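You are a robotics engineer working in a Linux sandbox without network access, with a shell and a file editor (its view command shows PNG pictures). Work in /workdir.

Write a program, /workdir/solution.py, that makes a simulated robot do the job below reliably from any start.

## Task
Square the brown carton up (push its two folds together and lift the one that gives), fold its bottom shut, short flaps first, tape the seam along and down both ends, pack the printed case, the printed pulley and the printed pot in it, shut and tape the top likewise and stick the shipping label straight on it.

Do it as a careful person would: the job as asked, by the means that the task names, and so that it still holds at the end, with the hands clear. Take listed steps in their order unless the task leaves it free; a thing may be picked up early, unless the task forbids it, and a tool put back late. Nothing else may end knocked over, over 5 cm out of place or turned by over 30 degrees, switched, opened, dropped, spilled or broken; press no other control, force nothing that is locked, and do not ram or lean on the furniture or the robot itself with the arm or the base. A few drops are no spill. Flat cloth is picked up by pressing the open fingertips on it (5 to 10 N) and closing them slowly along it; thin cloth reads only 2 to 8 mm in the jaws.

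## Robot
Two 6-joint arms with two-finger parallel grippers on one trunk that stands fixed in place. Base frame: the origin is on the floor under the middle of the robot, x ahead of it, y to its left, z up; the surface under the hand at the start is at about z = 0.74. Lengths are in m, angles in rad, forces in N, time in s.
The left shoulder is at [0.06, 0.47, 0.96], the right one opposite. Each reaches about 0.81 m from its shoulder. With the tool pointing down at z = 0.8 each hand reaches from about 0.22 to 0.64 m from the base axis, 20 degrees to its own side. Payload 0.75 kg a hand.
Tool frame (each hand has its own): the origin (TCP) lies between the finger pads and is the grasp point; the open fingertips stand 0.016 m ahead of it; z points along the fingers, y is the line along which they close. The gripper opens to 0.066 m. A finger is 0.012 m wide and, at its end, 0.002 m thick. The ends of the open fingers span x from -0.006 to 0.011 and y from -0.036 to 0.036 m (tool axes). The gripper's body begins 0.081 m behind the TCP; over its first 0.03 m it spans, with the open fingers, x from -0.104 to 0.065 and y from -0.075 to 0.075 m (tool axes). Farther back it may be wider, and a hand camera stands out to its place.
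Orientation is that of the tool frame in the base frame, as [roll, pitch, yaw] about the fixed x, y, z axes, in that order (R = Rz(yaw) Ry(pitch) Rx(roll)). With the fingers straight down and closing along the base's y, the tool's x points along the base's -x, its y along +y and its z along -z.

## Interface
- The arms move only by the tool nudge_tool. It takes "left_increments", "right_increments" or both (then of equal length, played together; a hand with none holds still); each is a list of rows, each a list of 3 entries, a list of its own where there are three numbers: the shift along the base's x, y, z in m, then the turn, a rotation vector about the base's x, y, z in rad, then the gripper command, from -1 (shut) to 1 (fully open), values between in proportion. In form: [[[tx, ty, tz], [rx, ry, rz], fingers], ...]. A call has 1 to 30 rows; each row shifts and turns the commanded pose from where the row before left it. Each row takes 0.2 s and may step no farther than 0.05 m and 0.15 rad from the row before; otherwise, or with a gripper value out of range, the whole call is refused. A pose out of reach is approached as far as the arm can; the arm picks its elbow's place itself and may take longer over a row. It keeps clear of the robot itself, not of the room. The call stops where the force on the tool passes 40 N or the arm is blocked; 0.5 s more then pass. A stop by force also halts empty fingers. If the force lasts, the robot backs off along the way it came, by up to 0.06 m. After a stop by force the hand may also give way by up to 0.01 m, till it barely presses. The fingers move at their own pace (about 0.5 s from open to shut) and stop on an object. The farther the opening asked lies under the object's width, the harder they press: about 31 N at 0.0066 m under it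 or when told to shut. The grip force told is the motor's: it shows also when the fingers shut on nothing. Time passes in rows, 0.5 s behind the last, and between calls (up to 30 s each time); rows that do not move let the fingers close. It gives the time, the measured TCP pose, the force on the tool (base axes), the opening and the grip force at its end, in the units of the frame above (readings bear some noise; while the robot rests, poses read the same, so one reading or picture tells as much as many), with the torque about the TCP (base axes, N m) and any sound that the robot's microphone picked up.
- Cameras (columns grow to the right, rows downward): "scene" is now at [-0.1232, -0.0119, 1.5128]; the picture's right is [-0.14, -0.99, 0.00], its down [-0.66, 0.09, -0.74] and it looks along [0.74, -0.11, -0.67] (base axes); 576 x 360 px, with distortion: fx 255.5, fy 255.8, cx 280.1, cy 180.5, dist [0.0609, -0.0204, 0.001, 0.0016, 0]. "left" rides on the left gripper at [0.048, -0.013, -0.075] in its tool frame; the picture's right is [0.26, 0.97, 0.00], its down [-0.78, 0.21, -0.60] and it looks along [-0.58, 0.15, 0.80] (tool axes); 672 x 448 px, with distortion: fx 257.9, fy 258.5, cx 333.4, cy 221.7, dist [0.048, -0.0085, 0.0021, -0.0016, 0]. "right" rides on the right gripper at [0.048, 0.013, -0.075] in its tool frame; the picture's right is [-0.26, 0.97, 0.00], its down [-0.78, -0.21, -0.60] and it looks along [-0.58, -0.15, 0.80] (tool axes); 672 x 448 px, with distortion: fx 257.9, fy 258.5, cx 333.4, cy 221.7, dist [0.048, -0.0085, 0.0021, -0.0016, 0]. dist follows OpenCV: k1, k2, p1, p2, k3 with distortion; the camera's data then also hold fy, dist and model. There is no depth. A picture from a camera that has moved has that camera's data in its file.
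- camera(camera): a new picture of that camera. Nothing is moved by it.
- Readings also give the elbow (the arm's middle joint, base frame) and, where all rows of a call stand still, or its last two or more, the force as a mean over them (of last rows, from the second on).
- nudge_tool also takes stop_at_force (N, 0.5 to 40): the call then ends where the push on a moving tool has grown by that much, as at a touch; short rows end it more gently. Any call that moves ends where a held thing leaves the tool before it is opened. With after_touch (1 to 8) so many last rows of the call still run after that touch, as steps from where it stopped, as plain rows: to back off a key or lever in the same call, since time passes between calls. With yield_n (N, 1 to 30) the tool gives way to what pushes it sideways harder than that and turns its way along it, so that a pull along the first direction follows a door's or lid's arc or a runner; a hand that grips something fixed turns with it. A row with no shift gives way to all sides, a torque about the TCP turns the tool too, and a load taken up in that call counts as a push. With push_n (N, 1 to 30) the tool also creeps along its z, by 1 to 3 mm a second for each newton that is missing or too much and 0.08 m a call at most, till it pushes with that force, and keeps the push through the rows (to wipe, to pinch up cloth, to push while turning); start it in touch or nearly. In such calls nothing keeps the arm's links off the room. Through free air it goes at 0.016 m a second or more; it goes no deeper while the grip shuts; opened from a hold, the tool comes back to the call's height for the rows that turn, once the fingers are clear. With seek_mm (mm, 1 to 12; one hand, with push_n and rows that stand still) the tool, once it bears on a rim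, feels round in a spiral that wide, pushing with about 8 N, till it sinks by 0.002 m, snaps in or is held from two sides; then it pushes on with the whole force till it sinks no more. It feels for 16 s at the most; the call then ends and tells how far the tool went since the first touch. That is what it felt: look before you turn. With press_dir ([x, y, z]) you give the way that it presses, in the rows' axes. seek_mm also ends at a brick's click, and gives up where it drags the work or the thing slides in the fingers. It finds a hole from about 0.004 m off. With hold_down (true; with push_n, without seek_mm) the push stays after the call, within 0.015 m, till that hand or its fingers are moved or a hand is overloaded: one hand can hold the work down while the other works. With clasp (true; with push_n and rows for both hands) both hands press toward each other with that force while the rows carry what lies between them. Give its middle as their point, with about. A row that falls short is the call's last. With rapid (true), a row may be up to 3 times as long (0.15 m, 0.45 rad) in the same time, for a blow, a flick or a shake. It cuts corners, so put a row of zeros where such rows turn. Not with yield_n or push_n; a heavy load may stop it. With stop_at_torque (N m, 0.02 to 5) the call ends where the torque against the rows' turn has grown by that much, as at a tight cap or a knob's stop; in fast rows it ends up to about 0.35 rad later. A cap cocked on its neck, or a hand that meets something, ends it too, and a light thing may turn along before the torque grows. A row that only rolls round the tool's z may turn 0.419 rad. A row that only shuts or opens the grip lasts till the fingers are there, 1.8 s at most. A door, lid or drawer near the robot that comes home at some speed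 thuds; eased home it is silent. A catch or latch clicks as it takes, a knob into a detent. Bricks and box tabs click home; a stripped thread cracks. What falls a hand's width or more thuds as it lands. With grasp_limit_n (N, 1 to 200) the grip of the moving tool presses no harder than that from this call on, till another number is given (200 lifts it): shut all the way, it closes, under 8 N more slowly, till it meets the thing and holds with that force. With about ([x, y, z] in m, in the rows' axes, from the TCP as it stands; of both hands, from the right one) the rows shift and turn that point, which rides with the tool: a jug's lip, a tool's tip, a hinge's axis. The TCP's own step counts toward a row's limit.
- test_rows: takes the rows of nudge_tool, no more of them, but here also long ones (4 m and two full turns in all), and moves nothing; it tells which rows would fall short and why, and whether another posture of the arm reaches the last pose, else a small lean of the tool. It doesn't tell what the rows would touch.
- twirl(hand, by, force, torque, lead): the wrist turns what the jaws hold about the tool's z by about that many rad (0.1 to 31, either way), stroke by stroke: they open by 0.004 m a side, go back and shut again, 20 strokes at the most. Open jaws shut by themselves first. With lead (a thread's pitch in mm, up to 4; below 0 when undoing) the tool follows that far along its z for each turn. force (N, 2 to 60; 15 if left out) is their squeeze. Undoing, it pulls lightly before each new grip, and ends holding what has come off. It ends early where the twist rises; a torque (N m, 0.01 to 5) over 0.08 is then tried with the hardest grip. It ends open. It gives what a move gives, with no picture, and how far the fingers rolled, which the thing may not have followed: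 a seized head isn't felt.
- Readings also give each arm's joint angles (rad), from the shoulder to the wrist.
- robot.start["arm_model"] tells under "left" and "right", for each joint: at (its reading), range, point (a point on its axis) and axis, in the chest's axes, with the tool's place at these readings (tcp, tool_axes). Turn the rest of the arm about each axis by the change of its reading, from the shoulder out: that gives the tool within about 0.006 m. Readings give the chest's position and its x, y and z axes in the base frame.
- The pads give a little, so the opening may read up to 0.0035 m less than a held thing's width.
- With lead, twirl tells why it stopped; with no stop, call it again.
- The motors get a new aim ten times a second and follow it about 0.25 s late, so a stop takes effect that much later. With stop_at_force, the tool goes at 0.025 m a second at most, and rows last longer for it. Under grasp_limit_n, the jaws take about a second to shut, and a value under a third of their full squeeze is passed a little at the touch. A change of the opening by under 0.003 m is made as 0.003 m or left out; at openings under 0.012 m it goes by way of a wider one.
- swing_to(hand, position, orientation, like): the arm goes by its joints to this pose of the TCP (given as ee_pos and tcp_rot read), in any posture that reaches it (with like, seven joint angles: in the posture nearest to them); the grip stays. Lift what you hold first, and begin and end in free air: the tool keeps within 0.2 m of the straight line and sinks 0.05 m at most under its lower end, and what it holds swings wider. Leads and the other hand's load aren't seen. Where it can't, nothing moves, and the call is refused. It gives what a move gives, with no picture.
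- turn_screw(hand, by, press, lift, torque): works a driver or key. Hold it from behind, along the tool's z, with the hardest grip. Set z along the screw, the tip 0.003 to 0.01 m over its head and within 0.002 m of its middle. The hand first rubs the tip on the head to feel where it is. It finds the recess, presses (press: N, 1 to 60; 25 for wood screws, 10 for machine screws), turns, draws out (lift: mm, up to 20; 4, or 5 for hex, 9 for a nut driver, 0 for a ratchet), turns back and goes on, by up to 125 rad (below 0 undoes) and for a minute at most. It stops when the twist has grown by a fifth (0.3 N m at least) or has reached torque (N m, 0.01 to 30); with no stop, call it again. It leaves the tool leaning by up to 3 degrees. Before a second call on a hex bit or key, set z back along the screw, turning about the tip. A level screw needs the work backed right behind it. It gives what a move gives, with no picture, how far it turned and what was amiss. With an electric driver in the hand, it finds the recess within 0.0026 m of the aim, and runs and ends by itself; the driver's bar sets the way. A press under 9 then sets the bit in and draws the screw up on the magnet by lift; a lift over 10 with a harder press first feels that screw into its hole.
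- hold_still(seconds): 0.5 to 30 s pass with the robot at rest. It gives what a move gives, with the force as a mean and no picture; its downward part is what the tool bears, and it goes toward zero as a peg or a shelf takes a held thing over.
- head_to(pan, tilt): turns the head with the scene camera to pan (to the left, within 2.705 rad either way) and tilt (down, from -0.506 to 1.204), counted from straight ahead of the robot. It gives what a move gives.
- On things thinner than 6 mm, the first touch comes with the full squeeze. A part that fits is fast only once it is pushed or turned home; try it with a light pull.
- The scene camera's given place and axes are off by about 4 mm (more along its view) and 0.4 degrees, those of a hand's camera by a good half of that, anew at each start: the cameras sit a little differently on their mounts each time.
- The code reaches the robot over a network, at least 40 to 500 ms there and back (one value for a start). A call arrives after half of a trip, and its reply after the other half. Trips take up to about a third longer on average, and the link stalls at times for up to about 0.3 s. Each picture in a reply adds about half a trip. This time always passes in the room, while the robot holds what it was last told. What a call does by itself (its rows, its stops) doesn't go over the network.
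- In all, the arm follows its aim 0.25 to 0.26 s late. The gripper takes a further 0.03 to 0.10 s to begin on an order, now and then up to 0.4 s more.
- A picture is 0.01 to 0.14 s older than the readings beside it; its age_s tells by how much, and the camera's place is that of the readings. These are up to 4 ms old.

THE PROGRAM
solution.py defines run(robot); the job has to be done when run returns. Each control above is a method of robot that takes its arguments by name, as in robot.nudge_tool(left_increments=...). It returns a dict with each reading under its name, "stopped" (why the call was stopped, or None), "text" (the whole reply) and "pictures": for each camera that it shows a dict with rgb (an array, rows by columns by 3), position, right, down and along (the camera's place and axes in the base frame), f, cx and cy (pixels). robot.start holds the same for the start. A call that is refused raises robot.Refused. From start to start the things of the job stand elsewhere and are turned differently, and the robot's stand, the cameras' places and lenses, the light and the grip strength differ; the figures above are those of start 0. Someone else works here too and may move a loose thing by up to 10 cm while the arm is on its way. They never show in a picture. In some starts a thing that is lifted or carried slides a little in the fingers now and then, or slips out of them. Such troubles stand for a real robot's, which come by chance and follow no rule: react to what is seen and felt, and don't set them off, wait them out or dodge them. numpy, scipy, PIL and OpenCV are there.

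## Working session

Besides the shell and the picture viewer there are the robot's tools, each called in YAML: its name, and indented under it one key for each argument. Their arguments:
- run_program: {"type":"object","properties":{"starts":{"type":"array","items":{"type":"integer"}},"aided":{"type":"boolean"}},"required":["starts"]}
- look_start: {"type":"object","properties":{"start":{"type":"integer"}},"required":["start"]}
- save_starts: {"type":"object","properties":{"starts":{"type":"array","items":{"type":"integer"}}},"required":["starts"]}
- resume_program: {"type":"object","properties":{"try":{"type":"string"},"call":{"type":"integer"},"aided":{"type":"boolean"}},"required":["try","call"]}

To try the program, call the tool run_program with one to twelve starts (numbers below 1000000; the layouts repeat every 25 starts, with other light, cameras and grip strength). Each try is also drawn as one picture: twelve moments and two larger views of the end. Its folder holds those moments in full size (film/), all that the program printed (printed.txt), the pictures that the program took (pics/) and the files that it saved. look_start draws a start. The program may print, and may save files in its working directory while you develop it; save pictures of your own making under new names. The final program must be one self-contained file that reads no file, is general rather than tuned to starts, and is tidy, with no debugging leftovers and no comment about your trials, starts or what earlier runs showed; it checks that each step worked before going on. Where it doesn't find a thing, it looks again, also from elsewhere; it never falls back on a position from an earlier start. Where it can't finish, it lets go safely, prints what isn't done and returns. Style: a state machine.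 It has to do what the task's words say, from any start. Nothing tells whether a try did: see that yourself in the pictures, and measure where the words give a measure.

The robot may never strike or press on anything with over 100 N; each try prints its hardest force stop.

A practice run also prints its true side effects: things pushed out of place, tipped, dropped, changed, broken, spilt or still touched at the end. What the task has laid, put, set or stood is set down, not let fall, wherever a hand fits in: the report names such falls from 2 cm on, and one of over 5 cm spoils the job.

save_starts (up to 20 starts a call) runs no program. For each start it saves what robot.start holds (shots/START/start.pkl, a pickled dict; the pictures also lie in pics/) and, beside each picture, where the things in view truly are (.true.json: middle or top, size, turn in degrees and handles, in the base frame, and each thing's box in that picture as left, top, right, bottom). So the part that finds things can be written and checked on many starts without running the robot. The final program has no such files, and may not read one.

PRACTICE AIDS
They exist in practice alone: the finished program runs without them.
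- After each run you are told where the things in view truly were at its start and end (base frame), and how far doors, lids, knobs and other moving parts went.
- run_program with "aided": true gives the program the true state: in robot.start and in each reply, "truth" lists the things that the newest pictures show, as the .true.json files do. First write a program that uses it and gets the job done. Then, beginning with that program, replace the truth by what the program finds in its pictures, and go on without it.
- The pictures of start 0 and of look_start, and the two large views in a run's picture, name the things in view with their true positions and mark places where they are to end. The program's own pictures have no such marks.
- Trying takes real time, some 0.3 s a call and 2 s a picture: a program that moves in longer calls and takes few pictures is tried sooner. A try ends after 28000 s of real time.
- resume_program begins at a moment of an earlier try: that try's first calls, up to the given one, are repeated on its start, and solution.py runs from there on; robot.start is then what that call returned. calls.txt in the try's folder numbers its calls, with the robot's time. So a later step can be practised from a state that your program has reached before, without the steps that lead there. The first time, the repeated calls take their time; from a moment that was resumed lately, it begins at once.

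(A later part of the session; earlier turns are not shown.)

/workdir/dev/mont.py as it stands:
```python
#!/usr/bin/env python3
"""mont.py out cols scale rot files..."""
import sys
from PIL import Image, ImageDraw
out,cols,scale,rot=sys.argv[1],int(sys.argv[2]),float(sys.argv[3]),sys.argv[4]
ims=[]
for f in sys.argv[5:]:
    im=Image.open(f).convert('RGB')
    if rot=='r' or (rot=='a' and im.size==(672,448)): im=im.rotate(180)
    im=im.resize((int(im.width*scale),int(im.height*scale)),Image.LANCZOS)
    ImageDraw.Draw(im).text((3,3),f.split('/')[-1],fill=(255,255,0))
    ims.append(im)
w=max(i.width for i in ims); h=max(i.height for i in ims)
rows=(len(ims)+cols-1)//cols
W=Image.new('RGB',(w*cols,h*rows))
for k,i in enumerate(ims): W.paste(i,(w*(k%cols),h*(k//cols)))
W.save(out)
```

run_program:
  starts: [0,1,2,3,4,5]
  aided: true

```text
start 0: the program ran to its end; ended at 532 s after 264 calls; force stops 0; side effects: carton back bottom is still touched; carton front bottom is still touched; picture: runs/104_start0/film.png
truly, at the start (base frame, m): brown carton middle [0.429, -0.052, 0.742], turned -85.0 degrees; printed case middle [0.451, 0.305, 0.763], turned -118.0 degrees; brown carton inside top [0.385, -0.055, 0.818], turned -85.0 degrees; printed pulley middle [0.53, 0.253, 0.764], turned -124.0 degrees; printed pot middle [0.609, 0.201, 0.769], turned -124.0 degrees; shipping label middle [0.61, -0.303, 0.815], turned -103.0 degrees; brown carton left bottom flap middle [0.342, -0.023, 0.748], turned to 0.0 degrees (shut 90.0, open 0.0); brown carton back bottom flap middle [0.352, -0.208, 0.751], turned to 0.0 degrees (shut 90.0, open 0.0); brown carton left wall middle [0.426, -0.017, 0.748], turned to 2.0 degrees (shut 90.0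, open 0.0); brown carton front bottom flap middle [0.341, -0.059, 0.742], turned to 0.0 degrees (shut 90.0, open 0.0); parts board middle [0.53, 0.253, 0.744], turned -124.0 degrees; brown carton back wall middle [0.441, -0.201, 0.751], turned to 178.0 degrees (shut 90.0, open 0.0); brown carton left top flap middle [0.511, -0.01, 0.748], turned to 0.0 degrees (shut 90.0, open 0.0); brown carton front top flap middle [0.518, -0.045, 0.742], turned to 0.0 degrees (shut 90.0, open 0.0); brown carton back top flap middle [0.53, -0.194, 0.751], turned to 0.0 degrees (shut 90.0, open 0.0)
truly, at the end (base frame, m): brown carton middle [0.361, -0.126, 0.866], turned -32.0 degrees; printed case middle [0.451, 0.305, 0.763], turned -118.0 degrees; brown carton inside top [0.402, -0.061, 0.911], turned -32.0 degrees; printed pulley middle [0.53, 0.253, 0.764], turned -124.0 degrees; printed pot middle [0.609, 0.201, 0.769], turned -124.0 degrees; shipping label middle [0.61, -0.303, 0.815], turned -103.0 degrees; brown carton left wall middle [0.311, -0.003, 0.866], turned to 87.5 degrees (shut 90.0, open 0.0); red tape gun middle [0.485, -0.505, 0.769], turned 0.0 degrees; brown carton front bottom flap middle [0.382, -0.094, 0.916], turned to 90.6 degrees (shut 90.0, open 0.0); brown carton back bottom flap middle [0.428, -0.032, 0.917], turned to 89.6 degrees (shut 90.0, open 0.0); brown carton left top flap middle [0.311, -0.003, 0.781], turned to 0.2 degrees (shut 90.0, open 0.0); brown carton back wall middle [0.449, 0.0, 0.866], turned to 92.5 degrees (shut 90.0, open 0.0); brown carton front top flap middle [0.363, -0.123, 0.777], turned to 5.4 degrees (shut 90.0, open 0.0); brown carton back top flap middle [0.449, 0.001, 0.778], turned to -0.8 degrees (shut 90.0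, open 0.0); label feeder middle [0.635, -0.309, 0.777], turned -103.0 degrees; parts board middle [0.53, 0.253, 0.744], turned -124.0 degrees
truly, parts that move: brown carton left bottom flap turns from 90 (shut) to 0 (open) degrees: 0 at the start, 0 to 172 on the way, 101.4 at the end; brown carton back bottom flap turns from 90 (shut) to 0 (open) degrees: 0 at the start, -12 to 90.5 on the way, 89.6 at the end; brown carton left wall turns from 90 (shut) to 0 (open) degrees: 2 at the start, 2 to 135 on the way, 87.5 at the end; brown carton front bottom flap turns from 90 (shut) to 0 (open) degrees: 0 at the start, -12.8 to 90.6 on the way, 90.6 at the end; brown carton back wall turns from 90 (shut) to 0 (open) degrees: 178 at the start, 45 to 178 on the way, 92.5 at the end; brown carton left top flap turns from 90 (shut) to 0 (open) degrees: 0 at the start, 0 to 0.2 on the way, 0.2 at the end; brown carton front top flap turns from 90 (shut) to 0 (open) degrees: 0 at the start, -2.2 to 5.6 on the way, 5.4 at the end; brown carton back top flap turns from 90 (shut) to 0 (open) degrees: 0 at the start, -1.6 to 3.9 on the way, -0.8 at the end
!! FAILED 63 open_up the carton does not give
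!! FAILED 160 take_gun the tape gun is not under the hand
!! FAILED 195 take_gun the tape gun is not under the hand
!! FAILED 230 take_gun the tape gun is not under the hand
!! FAILED 264 take_gun the tape gun is not under the hand
GIVE UP recover
END None

start 1: the program ran to its end; ended at 228 s after 141 calls; force stops 0; side effects: none; picture: runs/104_start1/film.png
truly, at the start (base frame, m): brown carton middle [0.452, -0.015, 0.742], turned -88.0 degrees; printed case middle [0.542, 0.395, 0.763], turned -153.0 degrees; brown carton inside top [0.407, -0.016, 0.818], turned -88.0 degrees; printed pulley middle [0.576, 0.306, 0.764], turned -159.0 degrees; printed pot middle [0.609, 0.218, 0.769], turned -159.0 degrees; shipping label middle [0.654, -0.294, 0.815], turned -97.0 degrees; brown carton back bottom flap middle [0.368, -0.168, 0.751], turned to 0.0 degrees (shut 90.0, open 0.0); brown carton back wall middle [0.457, -0.165, 0.751], turned to 178.0 degrees (shut 90.0, open 0.0); brown carton front bottom flap middle [0.363, -0.018, 0.742], turned to 0.0 degrees (shut 90.0, open 0.0); brown carton left bottom flap middle [0.366, 0.017, 0.748], turned to 0.0 degrees (shut 90.0, open 0.0); brown carton left wall middle [0.451, 0.02, 0.748], turned to 2.0 degrees (shut 90.0, open 0.0); parts board middle [0.576, 0.306, 0.744], turned -159.0 degrees; brown carton back top flap middle [0.546, -0.162, 0.751], turned to 0.0 degrees (shut 90.0, open 0.0); brown carton left top flap middle [0.535, 0.023, 0.748], turned to 0.0 degrees (shut 90.0, open 0.0); brown carton front top flap middle [0.541, -0.012, 0.742], turned to 0.0 degrees (shut 90.0, open 0.0)
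truly, at the end (base frame, m): brown carton middle [0.36, -0.117, 0.866], turned -25.0 degrees; printed case middle [0.542, 0.395, 0.763], turned -153.0 degrees; brown carton inside top [0.393, -0.047, 0.911], turned -25.0 degrees; printed pulley middle [0.576, 0.306, 0.764], turned -159.0 degrees; printed pot middle [0.609, 0.218, 0.769], turned -159.0 degrees; shipping label middle [0.654, -0.294, 0.815], turned -97.0 degrees; brown carton front bottom flap middle [0.361, -0.116, 0.955], turned to 0.9 degrees (shut 90.0, open 0.0); red tape gun middle [0.487, -0.476, 0.769], turned -1.0 degrees; brown carton right bottom flap middle [0.51, -0.105, 0.951], turned to -0.0 degrees (shut 90.0, open 0.0)
truly, parts that move: brown carton back bottom flap turns from 90 (shut) to 0 (open) degrees: 0 at the start, -7.7 to 0.3 on the way, -1.5 at the end; brown carton back wall turns from 90 (shut) to 0 (open) degrees: 178 at the start, 45 to 178 on the way, 104.3 at the end; brown carton front bottom flap turns from 90 (shut) to 0 (open) degrees: 0 at the start, 0 to 0.9 on the way, 0.9 at the end; brown carton left bottom flap turns from 90 (shut) to 0 (open) degrees: 0 at the start, 0 to 0 on the way, 0 at the end; brown carton left wall turns from 90 (shut) to 0 (open) degrees: 2 at the start, 2 to 135 on the way, 75.7 at the end; brown carton back top flap turns from 90 (shut) to 0 (open) degrees: 0 at the start, 0 to 0 on the way, -0 at the end; brown carton left top flap turns from 90 (shut) to 0 (open) degrees: 0 at the start, 0 to 0 on the way, 0 at the end; brown carton front top flap turns from 90 (shut) to 0 (open) degrees: 0 at the start, 0 to 0.6 on the way, 0.6 at the end
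!! FAILED 58 open_up the carton is not to be seen as it should be
!! FAILED 114 place_open the left arm cannot reach there
!! FAILED 123 place_open the left arm cannot reach there
!! FAILED 132 place_open the left arm cannot reach there
!! FAILED 141 place_open the left arm cannot reach there
GIVE UP recover
END None

start 2: the program ran to its end; ended at 195 s after 122 calls; force stops 0; side effects: none; picture: runs/104_start2/film.png
truly, at the start (base frame, m): brown carton middle [0.49, 0.021, 0.742], turned -107.0 degrees; printed case middle [0.532, 0.338, 0.763], turned -109.0 degrees; brown carton inside top [0.448, 0.034, 0.818], turned -107.0 degrees; printed pulley middle [0.618, 0.297, 0.764], turned -115.0 degrees; printed pot middle [0.704, 0.256, 0.769], turned -115.0 degrees; shipping label middle [0.664, -0.221, 0.815], turned -66.0 degrees; brown carton back bottom flap middle [0.361, -0.096, 0.751], turned to 0.0 degrees (shut 90.0, open 0.0); brown carton back wall middle [0.446, -0.122, 0.751], turned to 178.0 degrees (shut 90.0, open 0.0); brown carton front bottom flap middle [0.405, 0.047, 0.742], turned to 0.0 degrees (shut 90.0, open 0.0); brown carton left bottom flap middle [0.42, 0.08, 0.748], turned to 0.0 degrees (shut 90.0, open 0.0); brown carton back top flap middle [0.53, -0.149, 0.751], turned to 0.0 degrees (shut 90.0, open 0.0); parts board middle [0.618, 0.297, 0.744], turned -115.0 degrees; brown carton left wall middle [0.501, 0.054, 0.748], turned to 2.0 degrees (shut 90.0, open 0.0); brown carton front top flap middle [0.575, -0.005, 0.742], turned to 0.0 degrees (shut 90.0, open 0.0); brown carton left top flap middle [0.582, 0.029, 0.748], turned to 0.0 degrees (shut 90.0, open 0.0); red tape gun middle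 [0.465, -0.415, 0.769], turned 0.0 degrees
truly, at the end (base frame, m): brown carton middle [0.366, -0.114, 0.866], turned -24.0 degrees; printed case middle [0.532, 0.338, 0.763], turned -109.0 degrees; brown carton inside top [0.397, -0.044, 0.911], turned -24.0 degrees; printed pulley middle [0.618, 0.297, 0.764], turned -115.0 degrees; printed pot middle [0.704, 0.256, 0.769], turned -115.0 degrees; shipping label middle [0.664, -0.221, 0.815], turned -66.0 degrees; brown carton front bottom flap middle [0.366, -0.114, 0.955], turned to 0.1 degrees (shut 90.0, open 0.0); red tape gun middle [0.465, -0.415, 0.769], turned 0.0 degrees; brown carton right bottom flap middle [0.512, -0.098, 0.951], turned to -0.0 degrees (shut 90.0, open 0.0)
truly, parts that move: brown carton back bottom flap turns from 90 (shut) to 0 (open) degrees: 0 at the start, -6.1 to 0.2 on the way, -0.8 at the end; brown carton back wall turns from 90 (shut) to 0 (open) degrees: 178 at the start, 45 to 178 on the way, 101.6 at the end; brown carton front bottom flap turns from 90 (shut) to 0 (open) degrees: 0 at the start, 0 to 0.1 on the way, 0.1 at the end; brown carton left bottom flap turns from 90 (shut) to 0 (open) degrees: 0 at the start, 0 to 0 on the way, 0 at the end; brown carton back top flap turns from 90 (shut) to 0 (open) degrees: 0 at the start, 0 to 0 on the way, 0 at the end; brown carton left wall turns from 90 (shut) to 0 (open) degrees: 2 at the start, 2 to 135 on the way, 78.4 at the end; brown carton front top flap turns from 90 (shut) to 0 (open) degrees: 0 at the start, 0 to 0.2 on the way, 0.2 at the end; brown carton left top flap turns from 90 (shut) to 0 (open) degrees: 0 at the start, 0 to 0 on the way, 0 at the end
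!! FAILED 86 place_open the left arm cannot reach there
!! FAILED 95 place_open the left arm cannot reach there
!! FAILED 104 place_open the left arm cannot reach there
!! FAILED 113 place_open the left arm cannot reach there
!! FAILED 122 place_open the left arm cannot reach there
GIVE UP recover
END None

start 3: the program ran to its end; ended at 432 s after 244 calls; force stops 0; side effects: none; picture: runs/104_start3/film.png
truly, at the start (base frame, m): brown carton middle [0.469, 0.002, 0.742], turned -108.0 degrees; printed case middle [0.505, 0.244, 0.763], turned 46.0 degrees; brown carton inside top [0.426, 0.015, 0.818], turned -108.0 degrees; printed pulley middle [0.444, 0.317, 0.764], turned 40.0 degrees; printed pot middle [0.383, 0.389, 0.769], turned 40.0 degrees; shipping label middle [0.625, -0.279, 0.815], turned -83.0 degrees; parts board middle [0.444, 0.317, 0.744], turned 40.0 degrees; brown carton back bottom flap middle [0.338, -0.114, 0.751], turned to 0.0 degrees (shut 90.0, open 0.0); brown carton back wall middle [0.423, -0.141, 0.751], turned to 178.0 degrees (shut 90.0, open 0.0); brown carton left bottom flap middle [0.398, 0.061, 0.748], turned to 0.0 degrees (shut 90.0, open 0.0); brown carton front bottom flap middle [0.384, 0.029, 0.742], turned to 0.0 degrees (shut 90.0, open 0.0); brown carton left wall middle [0.479, 0.035, 0.748], turned to 2.0 degrees (shut 90.0, open 0.0); brown carton back top flap middle [0.507, -0.168, 0.751], turned to 0.0 degrees (shut 90.0, open 0.0); brown carton front top flap middle [0.553, -0.026, 0.742], turned to 0.0 degrees (shut 90.0, open 0.0); brown carton left top flap middle [0.56, 0.009, 0.748], turned to 0.0 degrees (shut 90.0, open 0.0); label feeder middle [0.651, -0.276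, 0.777], turned -83.0 degrees
truly, at the end (base frame, m): brown carton middle [0.338, -0.132, 0.866], turned -31.0 degrees; printed case middle [0.505, 0.244, 0.763], turned 46.0 degrees; brown carton inside top [0.377, -0.066, 0.911], turned -31.0 degrees; printed pulley middle [0.444, 0.317, 0.764], turned 40.0 degrees; printed pot middle [0.383, 0.389, 0.769], turned 40.0 degrees; shipping label middle [0.625, -0.279, 0.815], turned -83.0 degrees; red tape gun middle [0.447, -0.474, 0.769], turned 9.0 degrees; brown carton front bottom flap middle [0.357, -0.099, 0.917], turned to 90.4 degrees (shut 90.0, open 0.0); brown carton right bottom flap middle [0.443, -0.105, 0.908], turned to 97.9 degrees (shut 90.0, open 0.0)
truly, parts that move: brown carton back bottom flap turns from 90 (shut) to 0 (open) degrees: 0 at the start, -7.3 to 90.8 on the way, 90.6 at the end; brown carton back wall turns from 90 (shut) to 0 (open) degrees: 178 at the start, 45 to 178 on the way, 91.5 at the end; brown carton left bottom flap turns from 90 (shut) to 0 (open) degrees: 0 at the start, -0.5 to 172 on the way, 95 at the end; brown carton front bottom flap turns from 90 (shut) to 0 (open) degrees: 0 at the start, -4.1 to 90.8 on the way, 90.4 at the end; brown carton left wall turns from 90 (shut) to 0 (open) degrees: 2 at the start, 2 to 135 on the way, 88.5 at the end; brown carton back top flap turns from 90 (shut) to 0 (open) degrees: 0 at the start, -0.1 to 3.7 on the way, 0.7 at the end; brown carton front top flap turns from 90 (shut) to 0 (open) degrees: 0 at the start, -0.8 to 3 on the way, 0.9 at the end; brown carton left top flap turns from 90 (shut) to 0 (open) degrees: 0 at the start, -0.1 to 0 on the way, -0.1 at the end
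!! FAILED 59 open_up the carton does not give
!! CRASH   vec(0.004, 0.023 * sign * (name == "pot"), 0.006))
               ~~~~~~^~~~~~
TypeError: unsupported operand type(s) for *: 'float' and 'NoneType'

start 4: the program ran to its end; ended at 212 s after 121 calls; force stops 1, the hardest at 40 N; side effects: none; picture: runs/104_start4/film.png
truly, at the start (base frame, m): brown carton middle [0.431, -0.067, 0.742], turned -106.0 degrees; printed case middle [0.461, 0.16, 0.763], turned -84.0 degrees; brown carton inside top [0.388, -0.055, 0.818], turned -106.0 degrees; printed pulley middle [0.556, 0.16, 0.764], turned -90.0 degrees; printed pot middle [0.651, 0.16, 0.769], turned -90.0 degrees; shipping label middle [0.61, -0.289, 0.815], turned -94.0 degrees; brown carton back wall middle [0.39, -0.211, 0.751], turned to 178.0 degrees (shut 90.0, open 0.0); brown carton back bottom flap middle [0.305, -0.187, 0.751], turned to 0.0 degrees (shut 90.0, open 0.0); brown carton back top flap middle [0.476, -0.235, 0.751], turned to 0.0 degrees (shut 90.0, open 0.0); brown carton left bottom flap middle [0.358, -0.01, 0.748], turned to 0.0 degrees (shut 90.0, open 0.0); brown carton front bottom flap middle [0.345, -0.043, 0.742], turned to 0.0 degrees (shut 90.0, open 0.0); brown carton left wall middle [0.44, -0.033, 0.748], turned to 2.0 degrees (shut 90.0, open 0.0); brown carton front top flap middle [0.516, -0.091, 0.742], turned to 0.0 degrees (shut 90.0, open 0.0); brown carton left top flap middle [0.522, -0.056, 0.748], turned to 0.0 degrees (shut 90.0, open 0.0); parts board middle [0.556, 0.16, 0.744], turned -90.0 degrees; label feeder middle [0.636, -0.291, 0.777], turned -94.0 degrees
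truly, at the end (base frame, m): brown carton middle [0.336, -0.147, 0.866], turned -30.0 degrees; printed case middle [0.461, 0.16, 0.763], turned -84.0 degrees; brown carton inside top [0.375, -0.08, 0.911], turned -30.0 degrees; printed pulley middle [0.556, 0.16, 0.764], turned -90.0 degrees; printed pot middle [0.651, 0.16, 0.769], turned -90.0 degrees; shipping label middle [0.61, -0.289, 0.815], turned -94.0 degrees; brown carton front bottom flap middle [0.337, -0.147, 0.955], turned to 0.2 degrees (shut 90.0, open 0.0); brown carton right bottom flap middle [0.485, -0.146, 0.951], turned to -0.0 degrees (shut 90.0, open 0.0); red tape gun middle [0.456, -0.481, 0.769], turned -2.0 degrees; brown carton right wall middle [0.485, -0.146, 0.866], turned to 77.2 degrees (shut 90.0, open 0.0)
truly, parts that move: brown carton back wall turns from 90 (shut) to 0 (open) degrees: 178 at the start, 45 to 178 on the way, 102.8 at the end; brown carton back bottom flap turns from 90 (shut) to 0 (open) degrees: 0 at the start, -9.5 to 0.3 on the way, -1.4 at the end; brown carton back top flap turns from 90 (shut) to 0 (open) degrees: 0 at the start, 0 to 0 on the way, 0 at the end; brown carton left bottom flap turns from 90 (shut) to 0 (open) degrees: 0 at the start, 0 to 0 on the way, 0 at the end; brown carton front bottom flap turns from 90 (shut) to 0 (open) degrees: 0 at the start, 0 to 0.2 on the way, 0.2 at the end; brown carton left wall turns from 90 (shut) to 0 (open) degrees: 2 at the start, 2 to 135 on the way, 77.2 at the end; brown carton front top flap turns from 90 (shut) to 0 (open) degrees: 0 at the start, 0 to 1.3 on the way, 1.3 at the end; brown carton left top flap turns from 90 (shut) to 0 (open) degrees: 0 at the start, 0 to 0 on the way, 0 at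 the end
!! FAILED 37 open_up an arm was stopped: stopped in row 1 (right hand): the force on the tool passed its limit at 40 N (the readings are from after the stop); t
!! FAILED 92 stand_up it found no way there; nothing moved
!! FAILED 102 place_open the left arm cannot reach there
!! FAILED 111 place_open the left arm cannot reach there
!! FAILED 120 place_open the left arm cannot reach there
GIVE UP recover
END None

start 5: the program ran to its end; ended at 232 s after 119 calls; force stops 0; side effects: none; picture: runs/104_start5/film.png
truly, at the start (base frame, m): brown carton middle [0.377, 0.071, 0.742], turned -113.0 degrees; printed case middle [0.564, 0.456, 0.763], turned 137.0 degrees; brown carton inside top [0.335, 0.088, 0.818], turned -113.0 degrees; printed pulley middle [0.493, 0.394, 0.764], turned 131.0 degrees; printed pot middle [0.422, 0.331, 0.769], turned 131.0 degrees; shipping label middle [0.565, -0.132, 0.815], turned -97.0 degrees; brown carton back wall middle [0.318, -0.067, 0.751], turned to 178.0 degrees (shut 90.0, open 0.0); brown carton left wall middle [0.39, 0.103, 0.748], turned to 2.0 degrees (shut 90.0, open 0.0); brown carton back top flap middle [0.4, -0.102, 0.751], turned to 0.0 degrees (shut 90.0, open 0.0); brown carton back bottom flap middle [0.237, -0.033, 0.751], turned to 0.0 degrees (shut 90.0, open 0.0); brown carton front top flap middle [0.458, 0.036, 0.742], turned to 0.0 degrees (shut 90.0, open 0.0); brown carton front bottom flap middle [0.295, 0.105, 0.742], turned to 0.0 degrees (shut 90.0, open 0.0); brown carton left top flap middle [0.469, 0.07, 0.748], turned to 0.0 degrees (shut 90.0, open 0.0); brown carton left bottom flap middle [0.312, 0.136, 0.748], turned to 0.0 degrees (shut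 90.0, open 0.0); label feeder middle [0.591, -0.136, 0.777], turned -97.0 degrees; parts board middle [0.493, 0.394, 0.744], turned 131.0 degrees
truly, at the end (base frame, m): brown carton middle [0.325, -0.109, 0.897], turned -24.0 degrees; printed case middle [0.564, 0.456, 0.763], turned 137.0 degrees; brown carton inside top [0.348, -0.029, 0.925], turned -24.0 degrees; printed pulley middle [0.493, 0.394, 0.764], turned 131.0 degrees; printed pot middle [0.422, 0.331, 0.769], turned 131.0 degrees; shipping label middle [0.565, -0.132, 0.815], turned -97.0 degrees; brown carton front bottom flap middle [0.3, -0.082, 0.978], turned to 0.2 degrees (shut 90.0, open 0.0); brown carton right bottom flap middle [0.452, -0.074, 1.018], turned to 0.0 degrees (shut 90.0, open 0.0); brown carton right wall middle [0.476, -0.1, 0.94], turned to 67.7 degrees (shut 90.0, open 0.0); red tape gun middle [0.454, -0.332, 0.769], turned 19.0 degrees; parts board middle [0.493, 0.394, 0.744], turned 131.0 degrees
truly, parts that move: brown carton back wall turns from 90 (shut) to 0 (open) degrees: 178 at the start, 45 to 178 on the way, 112.3 at the end; brown carton left wall turns from 90 (shut) to 0 (open) degrees: 2 at the start, 2 to 135 on the way, 67.7 at the end; brown carton back top flap turns from 90 (shut) to 0 (open) degrees: 0 at the start, -0.6 to 1.2 on the way, -0.4 at the end; brown carton back bottom flap turns from 90 (shut) to 0 (open) degrees: 0 at the start, -5.9 to 2.1 on the way, 0.9 at the end; brown carton front top flap turns from 90 (shut) to 0 (open) degrees: 0 at the start, 0 to 1.4 on the way, 1.4 at the end; brown carton front bottom flap turns from 90 (shut) to 0 (open) degrees: 0 at the start, 0 to 0.2 on the way, 0.2 at the end; brown carton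 left top flap turns from 90 (shut) to 0 (open) degrees: 0 at the start, 0 to 0 on the way, 0 at the end; brown carton left bottom flap turns from 90 (shut) to 0 (open) degrees: 0 at the start, 0 to 1.9 on the way, 1.4 at the end
!! FAILED 83 stand_up the carton is not to be seen as it should be
!! FAILED 92 take_stock the carton is not to be seen as it should be
!! FAILED 101 take_stock the carton is not to be seen as it should be
!! FAILED 110 take_stock the carton is not to be seen as it should be
!! FAILED 119 take_stock the carton is not to be seen as it should be
GIVE UP recover
END None
```

```bash
cd /workdir; cat > dev/lg.sh <<'EOF'
#!/bin/bash
# lg.sh run from to : log lines whose call number is in range
awk -v a=$2 -v b=$3 '{n=$0; sub(/^[^0-9]*/,"",n); n=n+0; if ($0 ~ /^(#|==|!!|  #)/) cur=n; if (cur>=a && cur<=b) print}' /workdir/runs/$1/log.txt | sed -E 's/ u_z-?0.0[0-9] v_z-?[01].0[0-9]//; s/ None *$//' | cut -c1-${4:-150}
EOF
chmod +x dev/lg.sh; dev/lg.sh 104_start0 0 165
```

```text
#29 survey [500, 560] 0.47 0.35 [-6 -6  0] 
#29 feeder [ 603 -304  815] 1.37
== #29 t=49 place_flat
#29 goal C[ 400 -120]y-101s2 0.1 0.504 
#33 check [0 0 0] 0.23 0.46  T:[ 435 -126  747] y-85 s2
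#38 see C[ 398 -119]y-98s2 0.46 
== #38 t=85 open_up
#44 check [0 1 0] 0.23 0.434  T:[ 405 -117  747] y-98 s2
#50 touch l:lag[-3  0  7] F[-12  12  12] r:lag[-1  0  4] F[-16  -9  26]  T:[ 405 -117  747] y-98 s2
{'left': np.float64(-0.0014930984950694004), 'right': np.float64(-0.0015767345917335786)}
#51 0.03 r:lag[0 0 0] F[-3 -2 -7]  T:[ 405 -117  747] y-98 s2
#52 0.022 r:lag[2 0 2] F[-6 -2  5]  T:[ 405 -117  747] y-98 s2
#53 0.014 r:lag[ 0 -1 -2] F[-7 -3  4]  T:[ 405 -117  747] y-98 s2
#54 in l:lag[-3  0  7] F[-5  8 11] r:lag[-1 -5 -4] F[-5 -8  6]  T:[ 407 -105  747] y-98 s2
#55 press l:lag[-2  0  7] F[-4 14 14] r:lag[ 1 -3 -3] F[ -5 -22   5]  T:[ 409 -105  747] y-98 s2
#56 0.00135 l:lag[-1  0  7] F[-3 15 14] r:lag[  2 -10  -1] F[ -7 -27  -2]  T:[ 411 -101  784] y-97 s2 u_z0.20 v_z-0.00
#58 press l:lag[-1  0  7] F[-3 16 17] r:lag[-1  2 -3] F[  1 -14   2]  T:[ 409 -104  752] y-98 s2
#59 0.00046 l:lag[0 1 7] F[-4 15 14] r:lag[ 3 -9  0] F[ -6 -30  -1]  T:[ 412 -100  784] y-97 s2 u_z0.20 v_z0.01
#61 press l:lag[0 1 7] F[-2 15 15] r:lag[-1  3  0] F[ -1 -16   4]  T:[ 409 -104  754] y-98 s2
#62 0.000484 l:lag[0 2 6] F[-4 16 15] r:lag[ 3 -8  1] F[ -7 -34  -1]  T:[412 -99 785] y-97 s2 u_z0.20 v_z0.00
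!! FAILED 63 open_up the carton does not give
== #63 t=129 recover
== #70 t=145 take_stock
#71 feeder [ 603 -304  815] 1.37
#72 see C[396 -90]y-98s2 0.448 
== #72 t=145 place_flat
#72 goal C[396 -90]y-98s2 0.1 1 
== #72 t=145 open_up
#78 check [0 0 0] -0.211 0.428  T:[403 -89 747] y-99 s2
#83 touch l:lag[ 2 -1  5] F[-6  6 11] r:lag[-2 -1  4] F[-19 -12  28]  T:[403 -89 747] y-99 s2
{'left': np.float64(-0.0014021774847127189), 'right': np.float64(-0.0020281636084816847)}
#84 0.03 r:lag[0 1 0] F[-2 -2 -6]  T:[403 -89 747] y-99 s2
#85 0.022 r:lag[-2 -1 -1] F[-6 -3  4]  T:[403 -89 747] y-99 s2
#86 0.014 r:lag[ 0 -2 -1] F[-7 -3  4]  T:[403 -89 747] y-99 s2
#87 in l:lag[ 2 -2  5] F[-8  8 14] r:lag[ 0 -6 -2] F[-7 -9  4]  T:[405 -77 747] y-98 s2
#88 press l:lag[ 3 -1  4] F[-7 15 17] r:lag[ 3 -4 -2] F[ -5 -21   6]  T:[409 -76 747] y-97 s2
#89 0.0136 l:lag[4 0 4] F[-8 16 15] r:lag[5 4 7] F[ -3 -12  -2]  T:[410 -65 785] y-98 s33
#91 45 l:lag[-1 -2 -1] F[-8 22  2] r:lag[3 2 8] F[ -3 -12   1]  T:[402 -97 798] y-98 s46
#92 65 l:lag[ 1  2 -1] F[ 2 13  7] r:lag[3 1 6] F[ -6 -12   9]  T:[ 400 -109  812] y-98 s64
#93 85 l:lag[ 2  3 -1] F[ 2 10  5] r:lag[ 4  2 10] F[-5 -9 14]  T:[ 401 -108  821] y-98 s84
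#94 away l:lag[-1  2 -6] F[ 9 -6 -6] r:lag[4 4 9] F[ -5 -10  15]  T:[ 399 -108  818] y-97 s82
#95 100 r:lag[ 4  3 11] F[-4 -7 14]  T:[402 -88 818] y-97 s97
#96 115 r:lag[-2  8  6] F[-4 -3  6]  T:[399 -74 808] y-97 s120
#97 125 r:lag[-5  4 -2] F[ -8 -10   2]  T:[397 -71 797] y-97 s134
#98 135 r:lag[ 0  1 12] F[-10 -15  16]  T:[405 -54 796] y-98 s135
#99 off r:lag[-4  1  1] F[ 0 -1 -6]  T:[ 390 -142  818] y-99 s83
#101 see C[ 380 -142]y-98s82 0.563  T:[ 390 -143  819] y-99 s83
== #101 t=205 stand_up
#107 check [0 0 0] -0.211 0.464  T:[ 390 -142  818] y-98 s83
#109 0.0038 l:lag[ 2 -3  4] F[-1  1  5]  T:[ 391 -142  818] y-99 s80 B0/0/0/-8
#110 lift l:lag[-1 -2 -8] F[ 0 -1 -8]  T:[ 387 -139  865] y-99 s80 u_z0.00 v_z-0.30
#111 lift l:lag[-3 -2 -9] F[-3  8 -3]  T:[ 387 -118  910] y-80 s80 u_z0.00 v_z-0.58
#112 lift l:lag[-3 -3 -3] F[-5 14 -4]  T:[389 -90 915] y-55 s80 u_z0.01 v_z-0.87
#113 lift l:lag[ -2  -3 -10] F[  5 -13  -2]  T:[391 -55 884] y-25 s80
#114 lift l:lag[ 1 -3 13] F[ 2 -4 13]  T:[395 -56 867] y-25 s80
#119 see C[388 -59]y-25s80 0.551  T:[393 -54 867] y-29 s90
== #119 t=251 place_open
#119 goal C[388 -59]y-25s80 1  T:[393 -54 867] y-29 s90
== #119 t=251 fold_short
#125 check [-3  0  0] -0.211 0.383  T:[394 -58 866] y-25 s80
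#125 far [-3  2  0] -0.919 0.382  T:[394 -58 866] y-25 s80
#126 2 l:lag[-7 -3  9] F[-8 14  1] r:lag[ 5 -6 10] F[-10 -10  -3]  T:[394 -59 866] y-25 s80 B23/19/-1/-1
#127 4 l:lag[ 1 -5 26] F[ 1 -4 20] r:lag[ 3  4 24] F[ 9  4 23]  T:[396 -54 866] y-25 s81 B60/59/-13/-12
#128 6 l:lag[ 6 -3 10] F[ 4 -3  6] r:lag[ 0  4 12] F[3 4 8]  T:[398 -54 866] y-26 s88 B117/117/-1/-2
#129 0.0075 0.0070 l:lag[ 2 -3  5] F[0 4 5] r:lag[0 2 7] F[-1  2  6]  T:[396 -56 866] y-25 s88 B172/172/-1/-1
#134 see C[386 -56]y-26s88 0.636 
== #134 t=285 fold_long
#140 check [0 0 0] -0.211 0.652  T:[395 -55 867] y-26 s88 B95/95/-1/-1
#142 far l:lag[12  8  4] F[-2 15  1] r:lag[2 0 1] F[-6 -7  1]  T:[398 -62 867] y-25 s87 B95/95/9/41
#143 far l:lag[-3 -2 -1] F[-2 -4 17] r:lag[2 1 2] F[-4 -5  0]  T:[395 -50 867] y-26 s88 B95/95/1/90
#146 near l:lag[-3 -1 -1] F[ 4 -1 18] r:lag[ 2 -4  0] F[ -8 -12   0]  T:[395 -49 867] y-26 s88 B95/95/38/90
#147 near l:lag[-3 -1  0] F[ 1 -4 11] r:lag[ 1  0 -1] F[ 6  7 17]  T:[395 -50 867] y-26 s88 B95/95/90/90
#150 both l:lag[-6  4 -1] F[-2  2 22] r:lag[ 1 -2 -2] F[ 1  1 17]  T:[395 -50 867] y-26 s88 B96/95/91/90
#152 held l:lag[-6  3 -1] F[-3  0 22] r:lag[-3  4 -3] F[-5  0 -7]  T:[394 -53 867] y-26 s88 B97/95/90/90
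#153 see C[389 -52]y-25s88 0.406  T:[394 -53 867] y-26 s88 B97/?/90/90
== #153 t=319 take_gun
#156 gun [ 2 -5  0] -0.101 [0.485, -0.505, 0.769] 0
#160 gun None None [0.485, -0.505, 0.769] 0
!! FAILED 160 take_gun the tape gun is not under the hand
== #160 t=331 recover
```

```bash
cd /workdir; dev/lg.sh 104_start1 29 114 | grep -v "^==\|feeder\|lift\|left'"; echo; dev/lg.sh 104_start3 29 60 | grep -v "^==\|feeder\|lift\|left'"; echo;  dev/lg.sh 104_start4 29 102 | grep -v "^==\|feeder\|lift\|left'"
```

```text
#29 survey [552, 352] 0.523 0.315 [-6 -3  0] 
#29 goal C[451 -89]y-88s2 0.1 1 
#35 check [0 0 0] -0.211 0.494  T:[454 -89 747] y-88 s2
#40 touch l:lag[2 2 5] F[-8  7 11] r:lag[4 2 7] F[-10  -5  13]  T:[454 -89 747] y-88 s2
#41 0.03 r:lag[ 0  2 -1] F[-1  0 -6]  T:[454 -89 747] y-88 s2
#42 0.022 r:lag[0 2 0] F[-3 -1 -1]  T:[454 -89 747] y-88 s2
#43 0.014 r:lag[0 0 1] F[-7 -3  4]  T:[454 -87 747] y-88 s2
#44 in l:lag[3 1 5] F[-6  6 10] r:lag[ 4 -8  1] F[ -8 -10   4]  T:[454 -77 747] y-88 s2
#45 press l:lag[4 2 5] F[-2 11 17] r:lag[ 5 -7  1] F[ -7 -24   4]  T:[454 -76 747] y-88 s2
#46 0.0334 l:lag[ 4 -1  5] F[-2  7 12] r:lag[-5 18  6] F[ 2  0 -5]  T:[455 -80 747] y-88 s2
#48 45 l:lag[ -6 -17   9] F[-6  7  3] r:lag[-4 15  2] F[ 0  0 -6]  T:[455 -99 747] y-88 s2
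#49 65 l:lag[ -3 -10   8] F[ 2 -2  3] r:lag[-4 10  2] F[-10  -6  -2]  T:[455 -99 747] y-88 s2
#50 85 l:lag[-3 -8  8] F[ 2 -1  4] r:lag[-4  8 -1] F[-10  -8  -2]  T:[ 456 -106  747] y-88 s2
#51 away l:lag[ 0  2 -2] F[ 8 -6 -4] r:lag[-4  8  0] F[-9 -9  0]  T:[455 -97 747] y-88 s2
#52 100 r:lag[-3  3  0] F[-10  -9  -1]  T:[455 -97 747] y-88 s2
#53 115 r:lag[-4  3 -1] F[-11 -11  -1]  T:[455 -97 747] y-88 s2
#54 125 r:lag[-3  3 -1] F[-11 -11  -2]  T:[455 -97 747] y-88 s2
#55 135 r:lag[-3  3 -1] F[-12 -12   0]  T:[455 -97 747] y-88 s2
#56 off r:lag[ 0 -1  0] F[ 0  1 -5]  T:[455 -97 746] y-88 s2
#58 see C[ 453 -147]y-79s98 0.22 
#58 see C[ 446 -170]y-91s95 0.265 
!! FAILED 58 open_up the carton is not to be seen as it should be
#67 see C[451 -96]y-88s2 0.517 
#67 goal C[451 -96]y-88s2 0.1 0.965 
#72 check [0 0 0] 0.23 0.488  T:[455 -97 746] y-88 s2
#77 touch l:lag[ 0 -2  6] F[-6  7  8] r:lag[3 2 7] F[-7 -5 14]  T:[455 -97 747] y-88 s2
#78 0.03 r:lag[ 0  1 -1] F[-2  0 -6]  T:[455 -97 747] y-88 s2
#79 0.022 r:lag[0 0 0] F[-4 -2 -1]  T:[455 -97 747] y-88 s2
#80 0.014 r:lag[1 0 0] F[-8 -3  5]  T:[455 -93 747] y-88 s2
#81 in l:lag[ 2 -2  5] F[-5  7 10] r:lag[  5 -12  -1] F[ -8 -13   5]  T:[452 -87 747] y-88 s2
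#82 press l:lag[ 1 -1  5] F[-7 16 13] r:lag[  7 -10   0] F[ -9 -25   3]  T:[453 -86 747] y-88 s2
#83 0.0138 l:lag[ 2 -1  5] F[-6 13 13] r:lag[ 5 -1  8] F[ -1 -15   2]  T:[453 -74 786] y-88 s34
#85 45 l:lag[0 1 0] F[-10  21   2] r:lag[ 3  3 10] F[  0 -11   2]  T:[ 453 -102  801] y-88 s49
#86 65 l:lag[-1  2 -1] F[0 9 2] r:lag[3 1 8] F[ -8 -10   8]  T:[ 451 -115  815] y-88 s68
#87 85 l:lag[-1  1  1] F[3 5 3] r:lag[ 2  4 10] F[-6 -8 11]  T:[ 451 -115  823] y-89 s88
#88 away l:lag[-1  0 -2] F[ 8 -6 -5] r:lag[2 5 9] F[-5 -7 10]  T:[ 449 -115  819] y-88 s86
#89 100 r:lag[2 3 9] F[-6 -6  9]  T:[449 -96 817] y-88 s101
#90 115 r:lag[-2  6  6] F[-8 -7  4]  T:[444 -79 809] y-88 s119
#91 125 r:lag[-3  5  2] F[-9 -9  3]  T:[442 -70 800] y-88 s131
#92 135 r:lag[ 2 -2 13] F[-13 -18  14]  T:[445 -60 796] y-88 s135
#93 off r:lag[1 0 0] F[ 0  0 -6]  T:[ 447 -141  818] y-87 s80
#95 see C[ 441 -141]y-87s78 0.594  T:[ 447 -142  818] y-87 s80
#102 check [0 1 0] 0.23 0.476  T:[ 447 -141  817] y-87 s80
#104 0.0042 l:lag[ 2 -1  5] F[-1  7  6]  T:[ 448 -141  816] y-88 s76 B0/-0/1/-8
#114 see C[406 -55]y-25s75 0.603  T:[407 -51 867] y-31 s90
#114 goal C[400 -60]y-25s75 1  T:[407 -51 867] y-31 s90
!! FAILED 114 place_open the left arm cannot reach there

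#29 survey [523, 485] 0.451 0.328 [11  9  0] 
#29 goal C[440 -60]y-107s2 0.1 0.731 
#34 check [-2 -3  0] -0.211 0.456  T:[446 -70 747] y-108 s2
#39 see C[442 -58]y-106s2 0.478 
#42 check [0 2 0] -0.211 0.479  T:[439 -62 747] y-107 s2
#46 touch l:lag[ 0 -2  4] F[-16  12  13] r:lag[ 0 -1  4] F[-14 -10  23]  T:[439 -62 747] y-107 s2
#47 0.03 r:lag[0 1 0] F[-2 -1 -6]  T:[439 -62 747] y-107 s2
#48 0.022 r:lag[-3  0 -1] F[-7 -4  3]  T:[439 -62 747] y-107 s2
#49 0.014 r:lag[ 0  0 -1] F[-8 -5  4]  T:[439 -61 747] y-107 s2
#50 in l:lag[ 3 -1  4] F[-8  7 11] r:lag[-2 -9 -4] F[-12 -16   8]  T:[441 -54 748] y-107 s2
#51 press l:lag[4 0 5] F[-2 14 15] r:lag[ 1 -7 -4] F[-18 -30   9]  T:[442 -52 748] y-107 s2
#52 -0.00034 l:lag[7 3 5] F[-1 15  9] r:lag[  4 -14  -5] F[-10 -29  -4]  T:[446 -46 782] y-107 s2 u_z0.19 v_z0.01
#54 press l:lag[7 4 5] F[-3 16 15] r:lag[3 1 1] F[ -6 -16   4]  T:[444 -47 755] y-107 s2
#55 -0.000459 l:lag[8 5 5] F[-2 17 15] r:lag[  4 -11  -2] F[ -9 -31  -2]  T:[448 -44 783] y-107 s2 u_z0.20 v_z0.00
#57 press l:lag[9 6 5] F[-2 17 15] r:lag[4 3 2] F[ -2 -15   3]  T:[445 -46 755] y-107 s2
#58 3.68e-05 l:lag[9 7 5] F[-2 18 16] r:lag[ 6 -9 -1] F[-12 -34  -1]  T:[449 -42 784] y-107 s2 u_z0.20 v_z-0.00
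!! FAILED 59 open_up the carton does not give

#29 survey [653, 443] 0.473 0.328 [ 0 -2  0] 
#29 goal C[ 412 -141]y-106s2 0.07 0.72 
#33 check [ 0 -4  0] 0.23 0.48  T:[ 410 -139  747] y-106 s2
!! FAILED 37 open_up an arm was stopped: stopped in row 1 (right hand): the force on the tool passed its limit at 40 N (the readings are from after th
#46 see C[ 416 -142]y-105s0 0.489 
#46 goal C[ 416 -142]y-105s0 0.07 0.68 
#52 check [-1 -4  0] -0.211 0.483  T:[ 410 -139  747] y-106 s2
#58 touch l:lag[ 5 -5  8] F[-4  4  7] r:lag[1 0 6] F[-16 -12  31]  T:[ 410 -139  747] y-106 s2
#59 0.03 r:lag[4 0 3] F[-1  0 -7]  T:[ 410 -139  747] y-106 s2
#60 0.022 r:lag[1 0 1] F[-6 -1  4]  T:[ 410 -139  747] y-106 s2
#61 0.014 r:lag[ 1 -1  0] F[-7 -3  5]  T:[ 411 -139  747] y-106 s2
#62 in l:lag[ 7 -3  8] F[-10  11  11] r:lag[ 0 -9 -3] F[-10 -14   5]  T:[ 413 -129  747] y-106 s2
#63 press l:lag[ 8 -1  8] F[-5 16 12] r:lag[ 0 -8 -4] F[-14 -24   6]  T:[ 414 -128  747] y-106 s2
#64 0.0153 l:lag[ 8 -1  7] F[-5 15 11] r:lag[5 2 4] F[ -5 -13  -2]  T:[ 419 -116  786] y-105 s34
#66 45 l:lag[6 2 1] F[-11  26   2] r:lag[4 3 5] F[-10 -14   6]  T:[ 411 -132  800] y-105 s47
#67 65 l:lag[7 2 1] F[8 7 2] r:lag[4 2 5] F[ -7 -12  10]  T:[ 410 -135  815] y-105 s67
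#68 85 l:lag[5 1 1] F[7 5 2] r:lag[4 5 7] F[-6 -7 13]  T:[ 411 -128  823] y-105 s88
#69 away l:lag[ 4 -2 -1] F[13 -8 -4] r:lag[4 6 7] F[-5 -7 14]  T:[ 408 -126  819] y-103 s86
#70 100 r:lag[3 5 7] F[-5 -6 11]  T:[ 412 -107  817] y-103 s101
#71 115 r:lag[2 8 6] F[-5 -4  9]  T:[416 -88 810] y-103 s117
#72 125 r:lag[0 4 0] F[-8 -7  3]  T:[417 -85 800] y-103 s131
#73 135 r:lag[ 2  0 10] F[-13 -16  15]  T:[424 -75 796] y-104 s135
#74 off r:lag[ 2  2 -1] F[ 0  0 -6]  T:[ 401 -156  818] y-105 s80
#76 see C[ 400 -153]y-105s82 0.568  T:[ 401 -157  819] y-104 s80
#83 check [-1  0  0] 0.23 0.462  T:[ 401 -156  818] y-104 s80
#85 0.0031 l:lag[ 0 -2  4] F[-3  8  5]  T:[ 402 -157  817] y-106 s77 B0/-0/0/-10
  REFUSED swing_to it found no way there; nothing moved
!! FAILED 92 stand_up it found no way there; nothing moved
#102 see C[393 -91]y-31s82 0.526  T:[388 -92 866] y-30 s77
#102 goal C[380 -90]y-31s82 0.583  T:[388 -92 866] y-30 s77
!! FAILED 102 place_open the left arm cannot reach there
```

```bash
cd /workdir; dev/lg.sh 104_start5 29 92 | grep -v "^==\|feeder\|left'"; echo; dev/lg.sh 104_start2 29 86 | grep -v "^==\|feeder\|lift\|left'"; python3 dev/mont.py /tmp/a.png 2 0.8 a runs/104_start0/156_r.png runs/104_start0/160_r.png
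```

```text
#29 survey [537, 809] 0.413 0.321 [ 1 -6  0] 
#29 goal C[390   0]y-101s2 0.1 -0.213 
#33 check [-3 -4  0] -1.53 0.399  T:[348   2 746] y-113 s2
#33 far [-3 -4  0] -1.36 0.399  T:[348   2 746] y-113 s2
#38 see C[386   1]y-105s2 0.46 
#44 check [0 0 0] 0.23 0.454  T:[390   4 746] y-105 s2
#48 touch l:lag[-1  3  3] F[-14   8  15] r:lag[4 2 4] F[-7 -8 15]  T:[390   4 746] y-105 s2
#49 0.03 r:lag[-1  1 -1] F[-2  0 -5]  T:[390   4 746] y-105 s2
#50 0.022 r:lag[-1  0  0] F[-6 -4  5]  T:[390   4 746] y-105 s2
#51 0.014 r:lag[0 0 0] F[-6 -5  4]  T:[390   4 746] y-105 s2
#52 in l:lag[1 2 4] F[-6  5 13] r:lag[ 0 -3  0] F[-10 -12   7]  T:[393  15 746] y-105 s2
#53 press l:lag[1 3 3] F[-4 12 15] r:lag[ 1 -3 -1] F[-12 -25   8]  T:[394  15 746] y-105 s2
#54 0.0123 l:lag[2 4 3] F[-4 11 17] r:lag[4 3 5] F[ -6 -15   0]  T:[398  26 784] y-105 s32
#56 45 l:lag[ 3  5 -1] F[-6 20  6] r:lag[2 3 5] F[-10 -18   6]  T:[390  -3 797] y-105 s45
#57 65 l:lag[2 5 0] F[ 2 13  5] r:lag[3 2 6] F[ -8 -14   8]  T:[386 -16 812] y-105 s64
#58 85 l:lag[2 4 0] F[-1 12  6] r:lag[ 2  5 10] F[ -6 -12  12]  T:[385 -16 821] y-105 s85
#59 away l:lag[ 0  2 -3] F[ 7 -3 -6] r:lag[ 3  5 10] F[ -6 -10  12]  T:[384 -15 819] y-104 s84
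#60 100 r:lag[ 1  4 11] F[ -6 -10  12]  T:[388   3 818] y-104 s98
#61 115 r:lag[ 1  5 12] F[-5 -8 11]  T:[394  22 812] y-104 s114
#62 125 r:lag[-2  5  4] F[-11 -16   1]  T:[391  25 800] y-104 s131
#63 135 r:lag[ 0  1 14] F[-14 -23  13]  T:[398  36 796] y-105 s135
#64 off r:lag[-2 -1 -3] F[-1  0 -8]  T:[373 -55 818] y-105 s81
#66 see C[370 -50]y-105s76 0.572 
#71 check [ 0 -1  0] -0.211 0.487  T:[373 -55 818] y-106 s81
#73 0.0041 l:lag[ 3 -2  7] F[-2  0  6]  T:[372 -56 817] y-105 s80 B0/0/0/-6
#74 lift l:lag[ 3  2 -5] F[-1  0 -8]  T:[371 -52 868] y-105 s80 u_z-0.00 v_z-0.28
#75 lift l:lag[ 2  2 -3] F[-2  9  0]  T:[378 -49 915] y-85 s80 u_z-0.01 v_z-0.56
#76 lift l:lag[ 2  3 -3] F[-5 12 -4]  T:[383 -47 913] y-60 s80 u_z-0.01 v_z-0.86
#77 lift l:lag[-2 -2 20] F[-1 -6  9]  T:[383 -46 915] y-31 s63 u_z0.22 v_z-0.97
#78 lift l:lag[ -4 -10  58] F[-15   9  32]  T:[381 -52 911] y-31 s63 u_z0.22 v_z-0.98
#83 see C[369 -81]y-20s68 0.282  T:[382 -60 898] y-24 s68 u_z0.39 v_z-0.91
#83 see C[410 -94]y-21s70 0.302  T:[382 -60 898] y-24 s68 u_z0.39 v_z-0.91
!! FAILED 83 stand_up the carton is not to be seen as it should be
#92 see C[384 -83]y-21s76 0.318  T:[382 -60 898] y-24 s68 u_z0.39 v_z-0.91
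#92 see C[450  40]y-19s76 0.334  T:[382 -60 898] y-24 s68 u_z0.39 v_z-0.91
!! FAILED 92 take_stock the carton is not to be seen as it should be

#29 survey [816, 516] 0.485 0.341 [-8  3  0] 
#29 goal C[450 -50]y-107s2 0.1 0.689 
#35 check [0 0 0] -0.211 0.473  T:[468 -51 747] y-107 s2
#40 see C[452 -49]y-107s2 0.506 
#46 check [0 2 0] 0.23 0.492  T:[454 -47 746] y-107 s2
#51 touch l:lag[3 2 6] F[-12   8   8] r:lag[ 1 -2  4] F[-11  -8  19]  T:[454 -47 746] y-107 s2
#52 0.03 r:lag[ 0 -1  1] F[-1  0 -6]  T:[454 -47 746] y-107 s2
#53 0.022 r:lag[1 0 0] F[-6 -4  3]  T:[453 -47 747] y-107 s2
#54 0.014 r:lag[1 1 0] F[-6 -5  4]  T:[453 -47 747] y-107 s2
#55 in l:lag[4 1 6] F[-9  6  8] r:lag[-1 -2  0] F[-8 -7  3]  T:[458 -34 746] y-107 s2
#56 press l:lag[5 2 6] F[ 0 12 12] r:lag[0 0 0] F[-12 -20   5]  T:[460 -33 746] y-107 s2
#57 0.0129 l:lag[5 2 6] F[-1 10 11] r:lag[2 6 5] F[-4 -9 -2]  T:[463 -22 784] y-107 s32
#59 45 l:lag[3 2 2] F[-9 22  2] r:lag[3 1 3] F[-10 -16   6]  T:[451 -53 798] y-107 s45
#60 65 l:lag[4 3 2] F[6 9 3] r:lag[7 1 7] F[ -9 -13   9]  T:[449 -65 814] y-107 s65
#61 85 l:lag[3 2 1] F[-5 12  2] r:lag[ 5  4 10] F[ -7 -10  13]  T:[446 -65 822] y-107 s86
#62 away l:lag[-1  1 -3] F[11 -5 -5] r:lag[ 5  4 10] F[-6 -9 13]  T:[444 -63 819] y-106 s84
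#63 100 r:lag[ 4  3 11] F[-7 -9 11]  T:[449 -45 818] y-106 s98
#64 115 r:lag[ 3  6 12] F[-4 -6 10]  T:[454 -26 812] y-106 s114
#65 125 r:lag[-2  6  4] F[-12 -12   2]  T:[450 -22 800] y-105 s131
#66 135 r:lag[ 1  4 14] F[-14 -18  14]  T:[458  -9 797] y-106 s135
#67 off r:lag[-1  0 -2] F[ 0  0 -6]  T:[429 -99 818] y-106 s80
#69 see C[428 -96]y-104s76 0.571  T:[ 428 -101  817] y-106 s80
#74 check [ 0 -2  0] -1.09 0.47  T:[429 -99 817] y-106 s80
#76 0.0044 l:lag[ 0 -2  7] F[0 0 4]  T:[ 429 -100  817] y-106 s78 B0/-0/0/-6
#86 see C[409 -54]y-25s78 0.605  T:[409 -47 867] y-29 s90
#86 goal C[400 -60]y-25s78 0.946  T:[409 -47 867] y-29 s90
!! FAILED 86 place_open the left arm cannot reach there
```

```bash
cd /workdir; python3 dev/mont.py /tmp/a.png 3 0.75 a runs/104_start0/156_r.png runs/104_start0/160_r.png runs/104_start5/083_s.png; dev/lg.sh 104_start3 130 244 | grep -v "^==\|feeder\|lift\|left'" | grep -n "gun\|seam\|sight\|tape\|see\|snap"
```

```text
4:#137 see C[371 -60]y-31s90 0.644  T:[371 -66 866] y-32 s90 B?/95/-1/?
12:#156 see C[371 -57]y-34s90 0.408  T:[370 -60 867] y-33 s89 B95/?/90/91
13:#159 gun [ 6 -6  0] 9.95 [0.44, -0.474, 0.769] 10
14:#161 gun [-1  0  0] 9.85 [0.44, -0.474, 0.769] 10
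15:#163 gun width 0.0218
16:#172 seam C[371 -57]y-32s90 0.4  T:[369 -60 866] y-33 s88 B95/?/90/91
18:#174 sight [ 0 -6 18] -1.08 1.14
20:#176 sight [ 0  0 -1] -1.08 1.17
38:#194 sight [0 5 0] -2.16 0.655
40:#196 sight [ 0 -4  0] 1.62 0.664
42:#198 sight [0 0 0] 0.541 0.605
44:#200 sight [0 0 0] -0.541 0.549
46:#202 sight [ 0 -1  0] 0.541 0.527
59:#218 [126 -24] at[127   0 -27] lack[-2 -2  5] st0 true[124   3 -48] lean43 side-2 yaw-5 piv36 rip snap
62:  #221>> heard: snap
63:#221 [126 -30] at[119   7 -12] lack[ -5  -5 -10] st0 true[123   9 -33] lean46 side-4 yaw-8 piv34 snap
67:#243 see C[384 -63]y-31s90 0.48  T:[379 -68 867] y-32 s90 B?/98/90/?
68:#244 tape [14 15 27 27 27 27 28 27 27 25 26 27 25 24 32 30]  T:[379 -68 867] y-32 s90 B?/98/90/?
```

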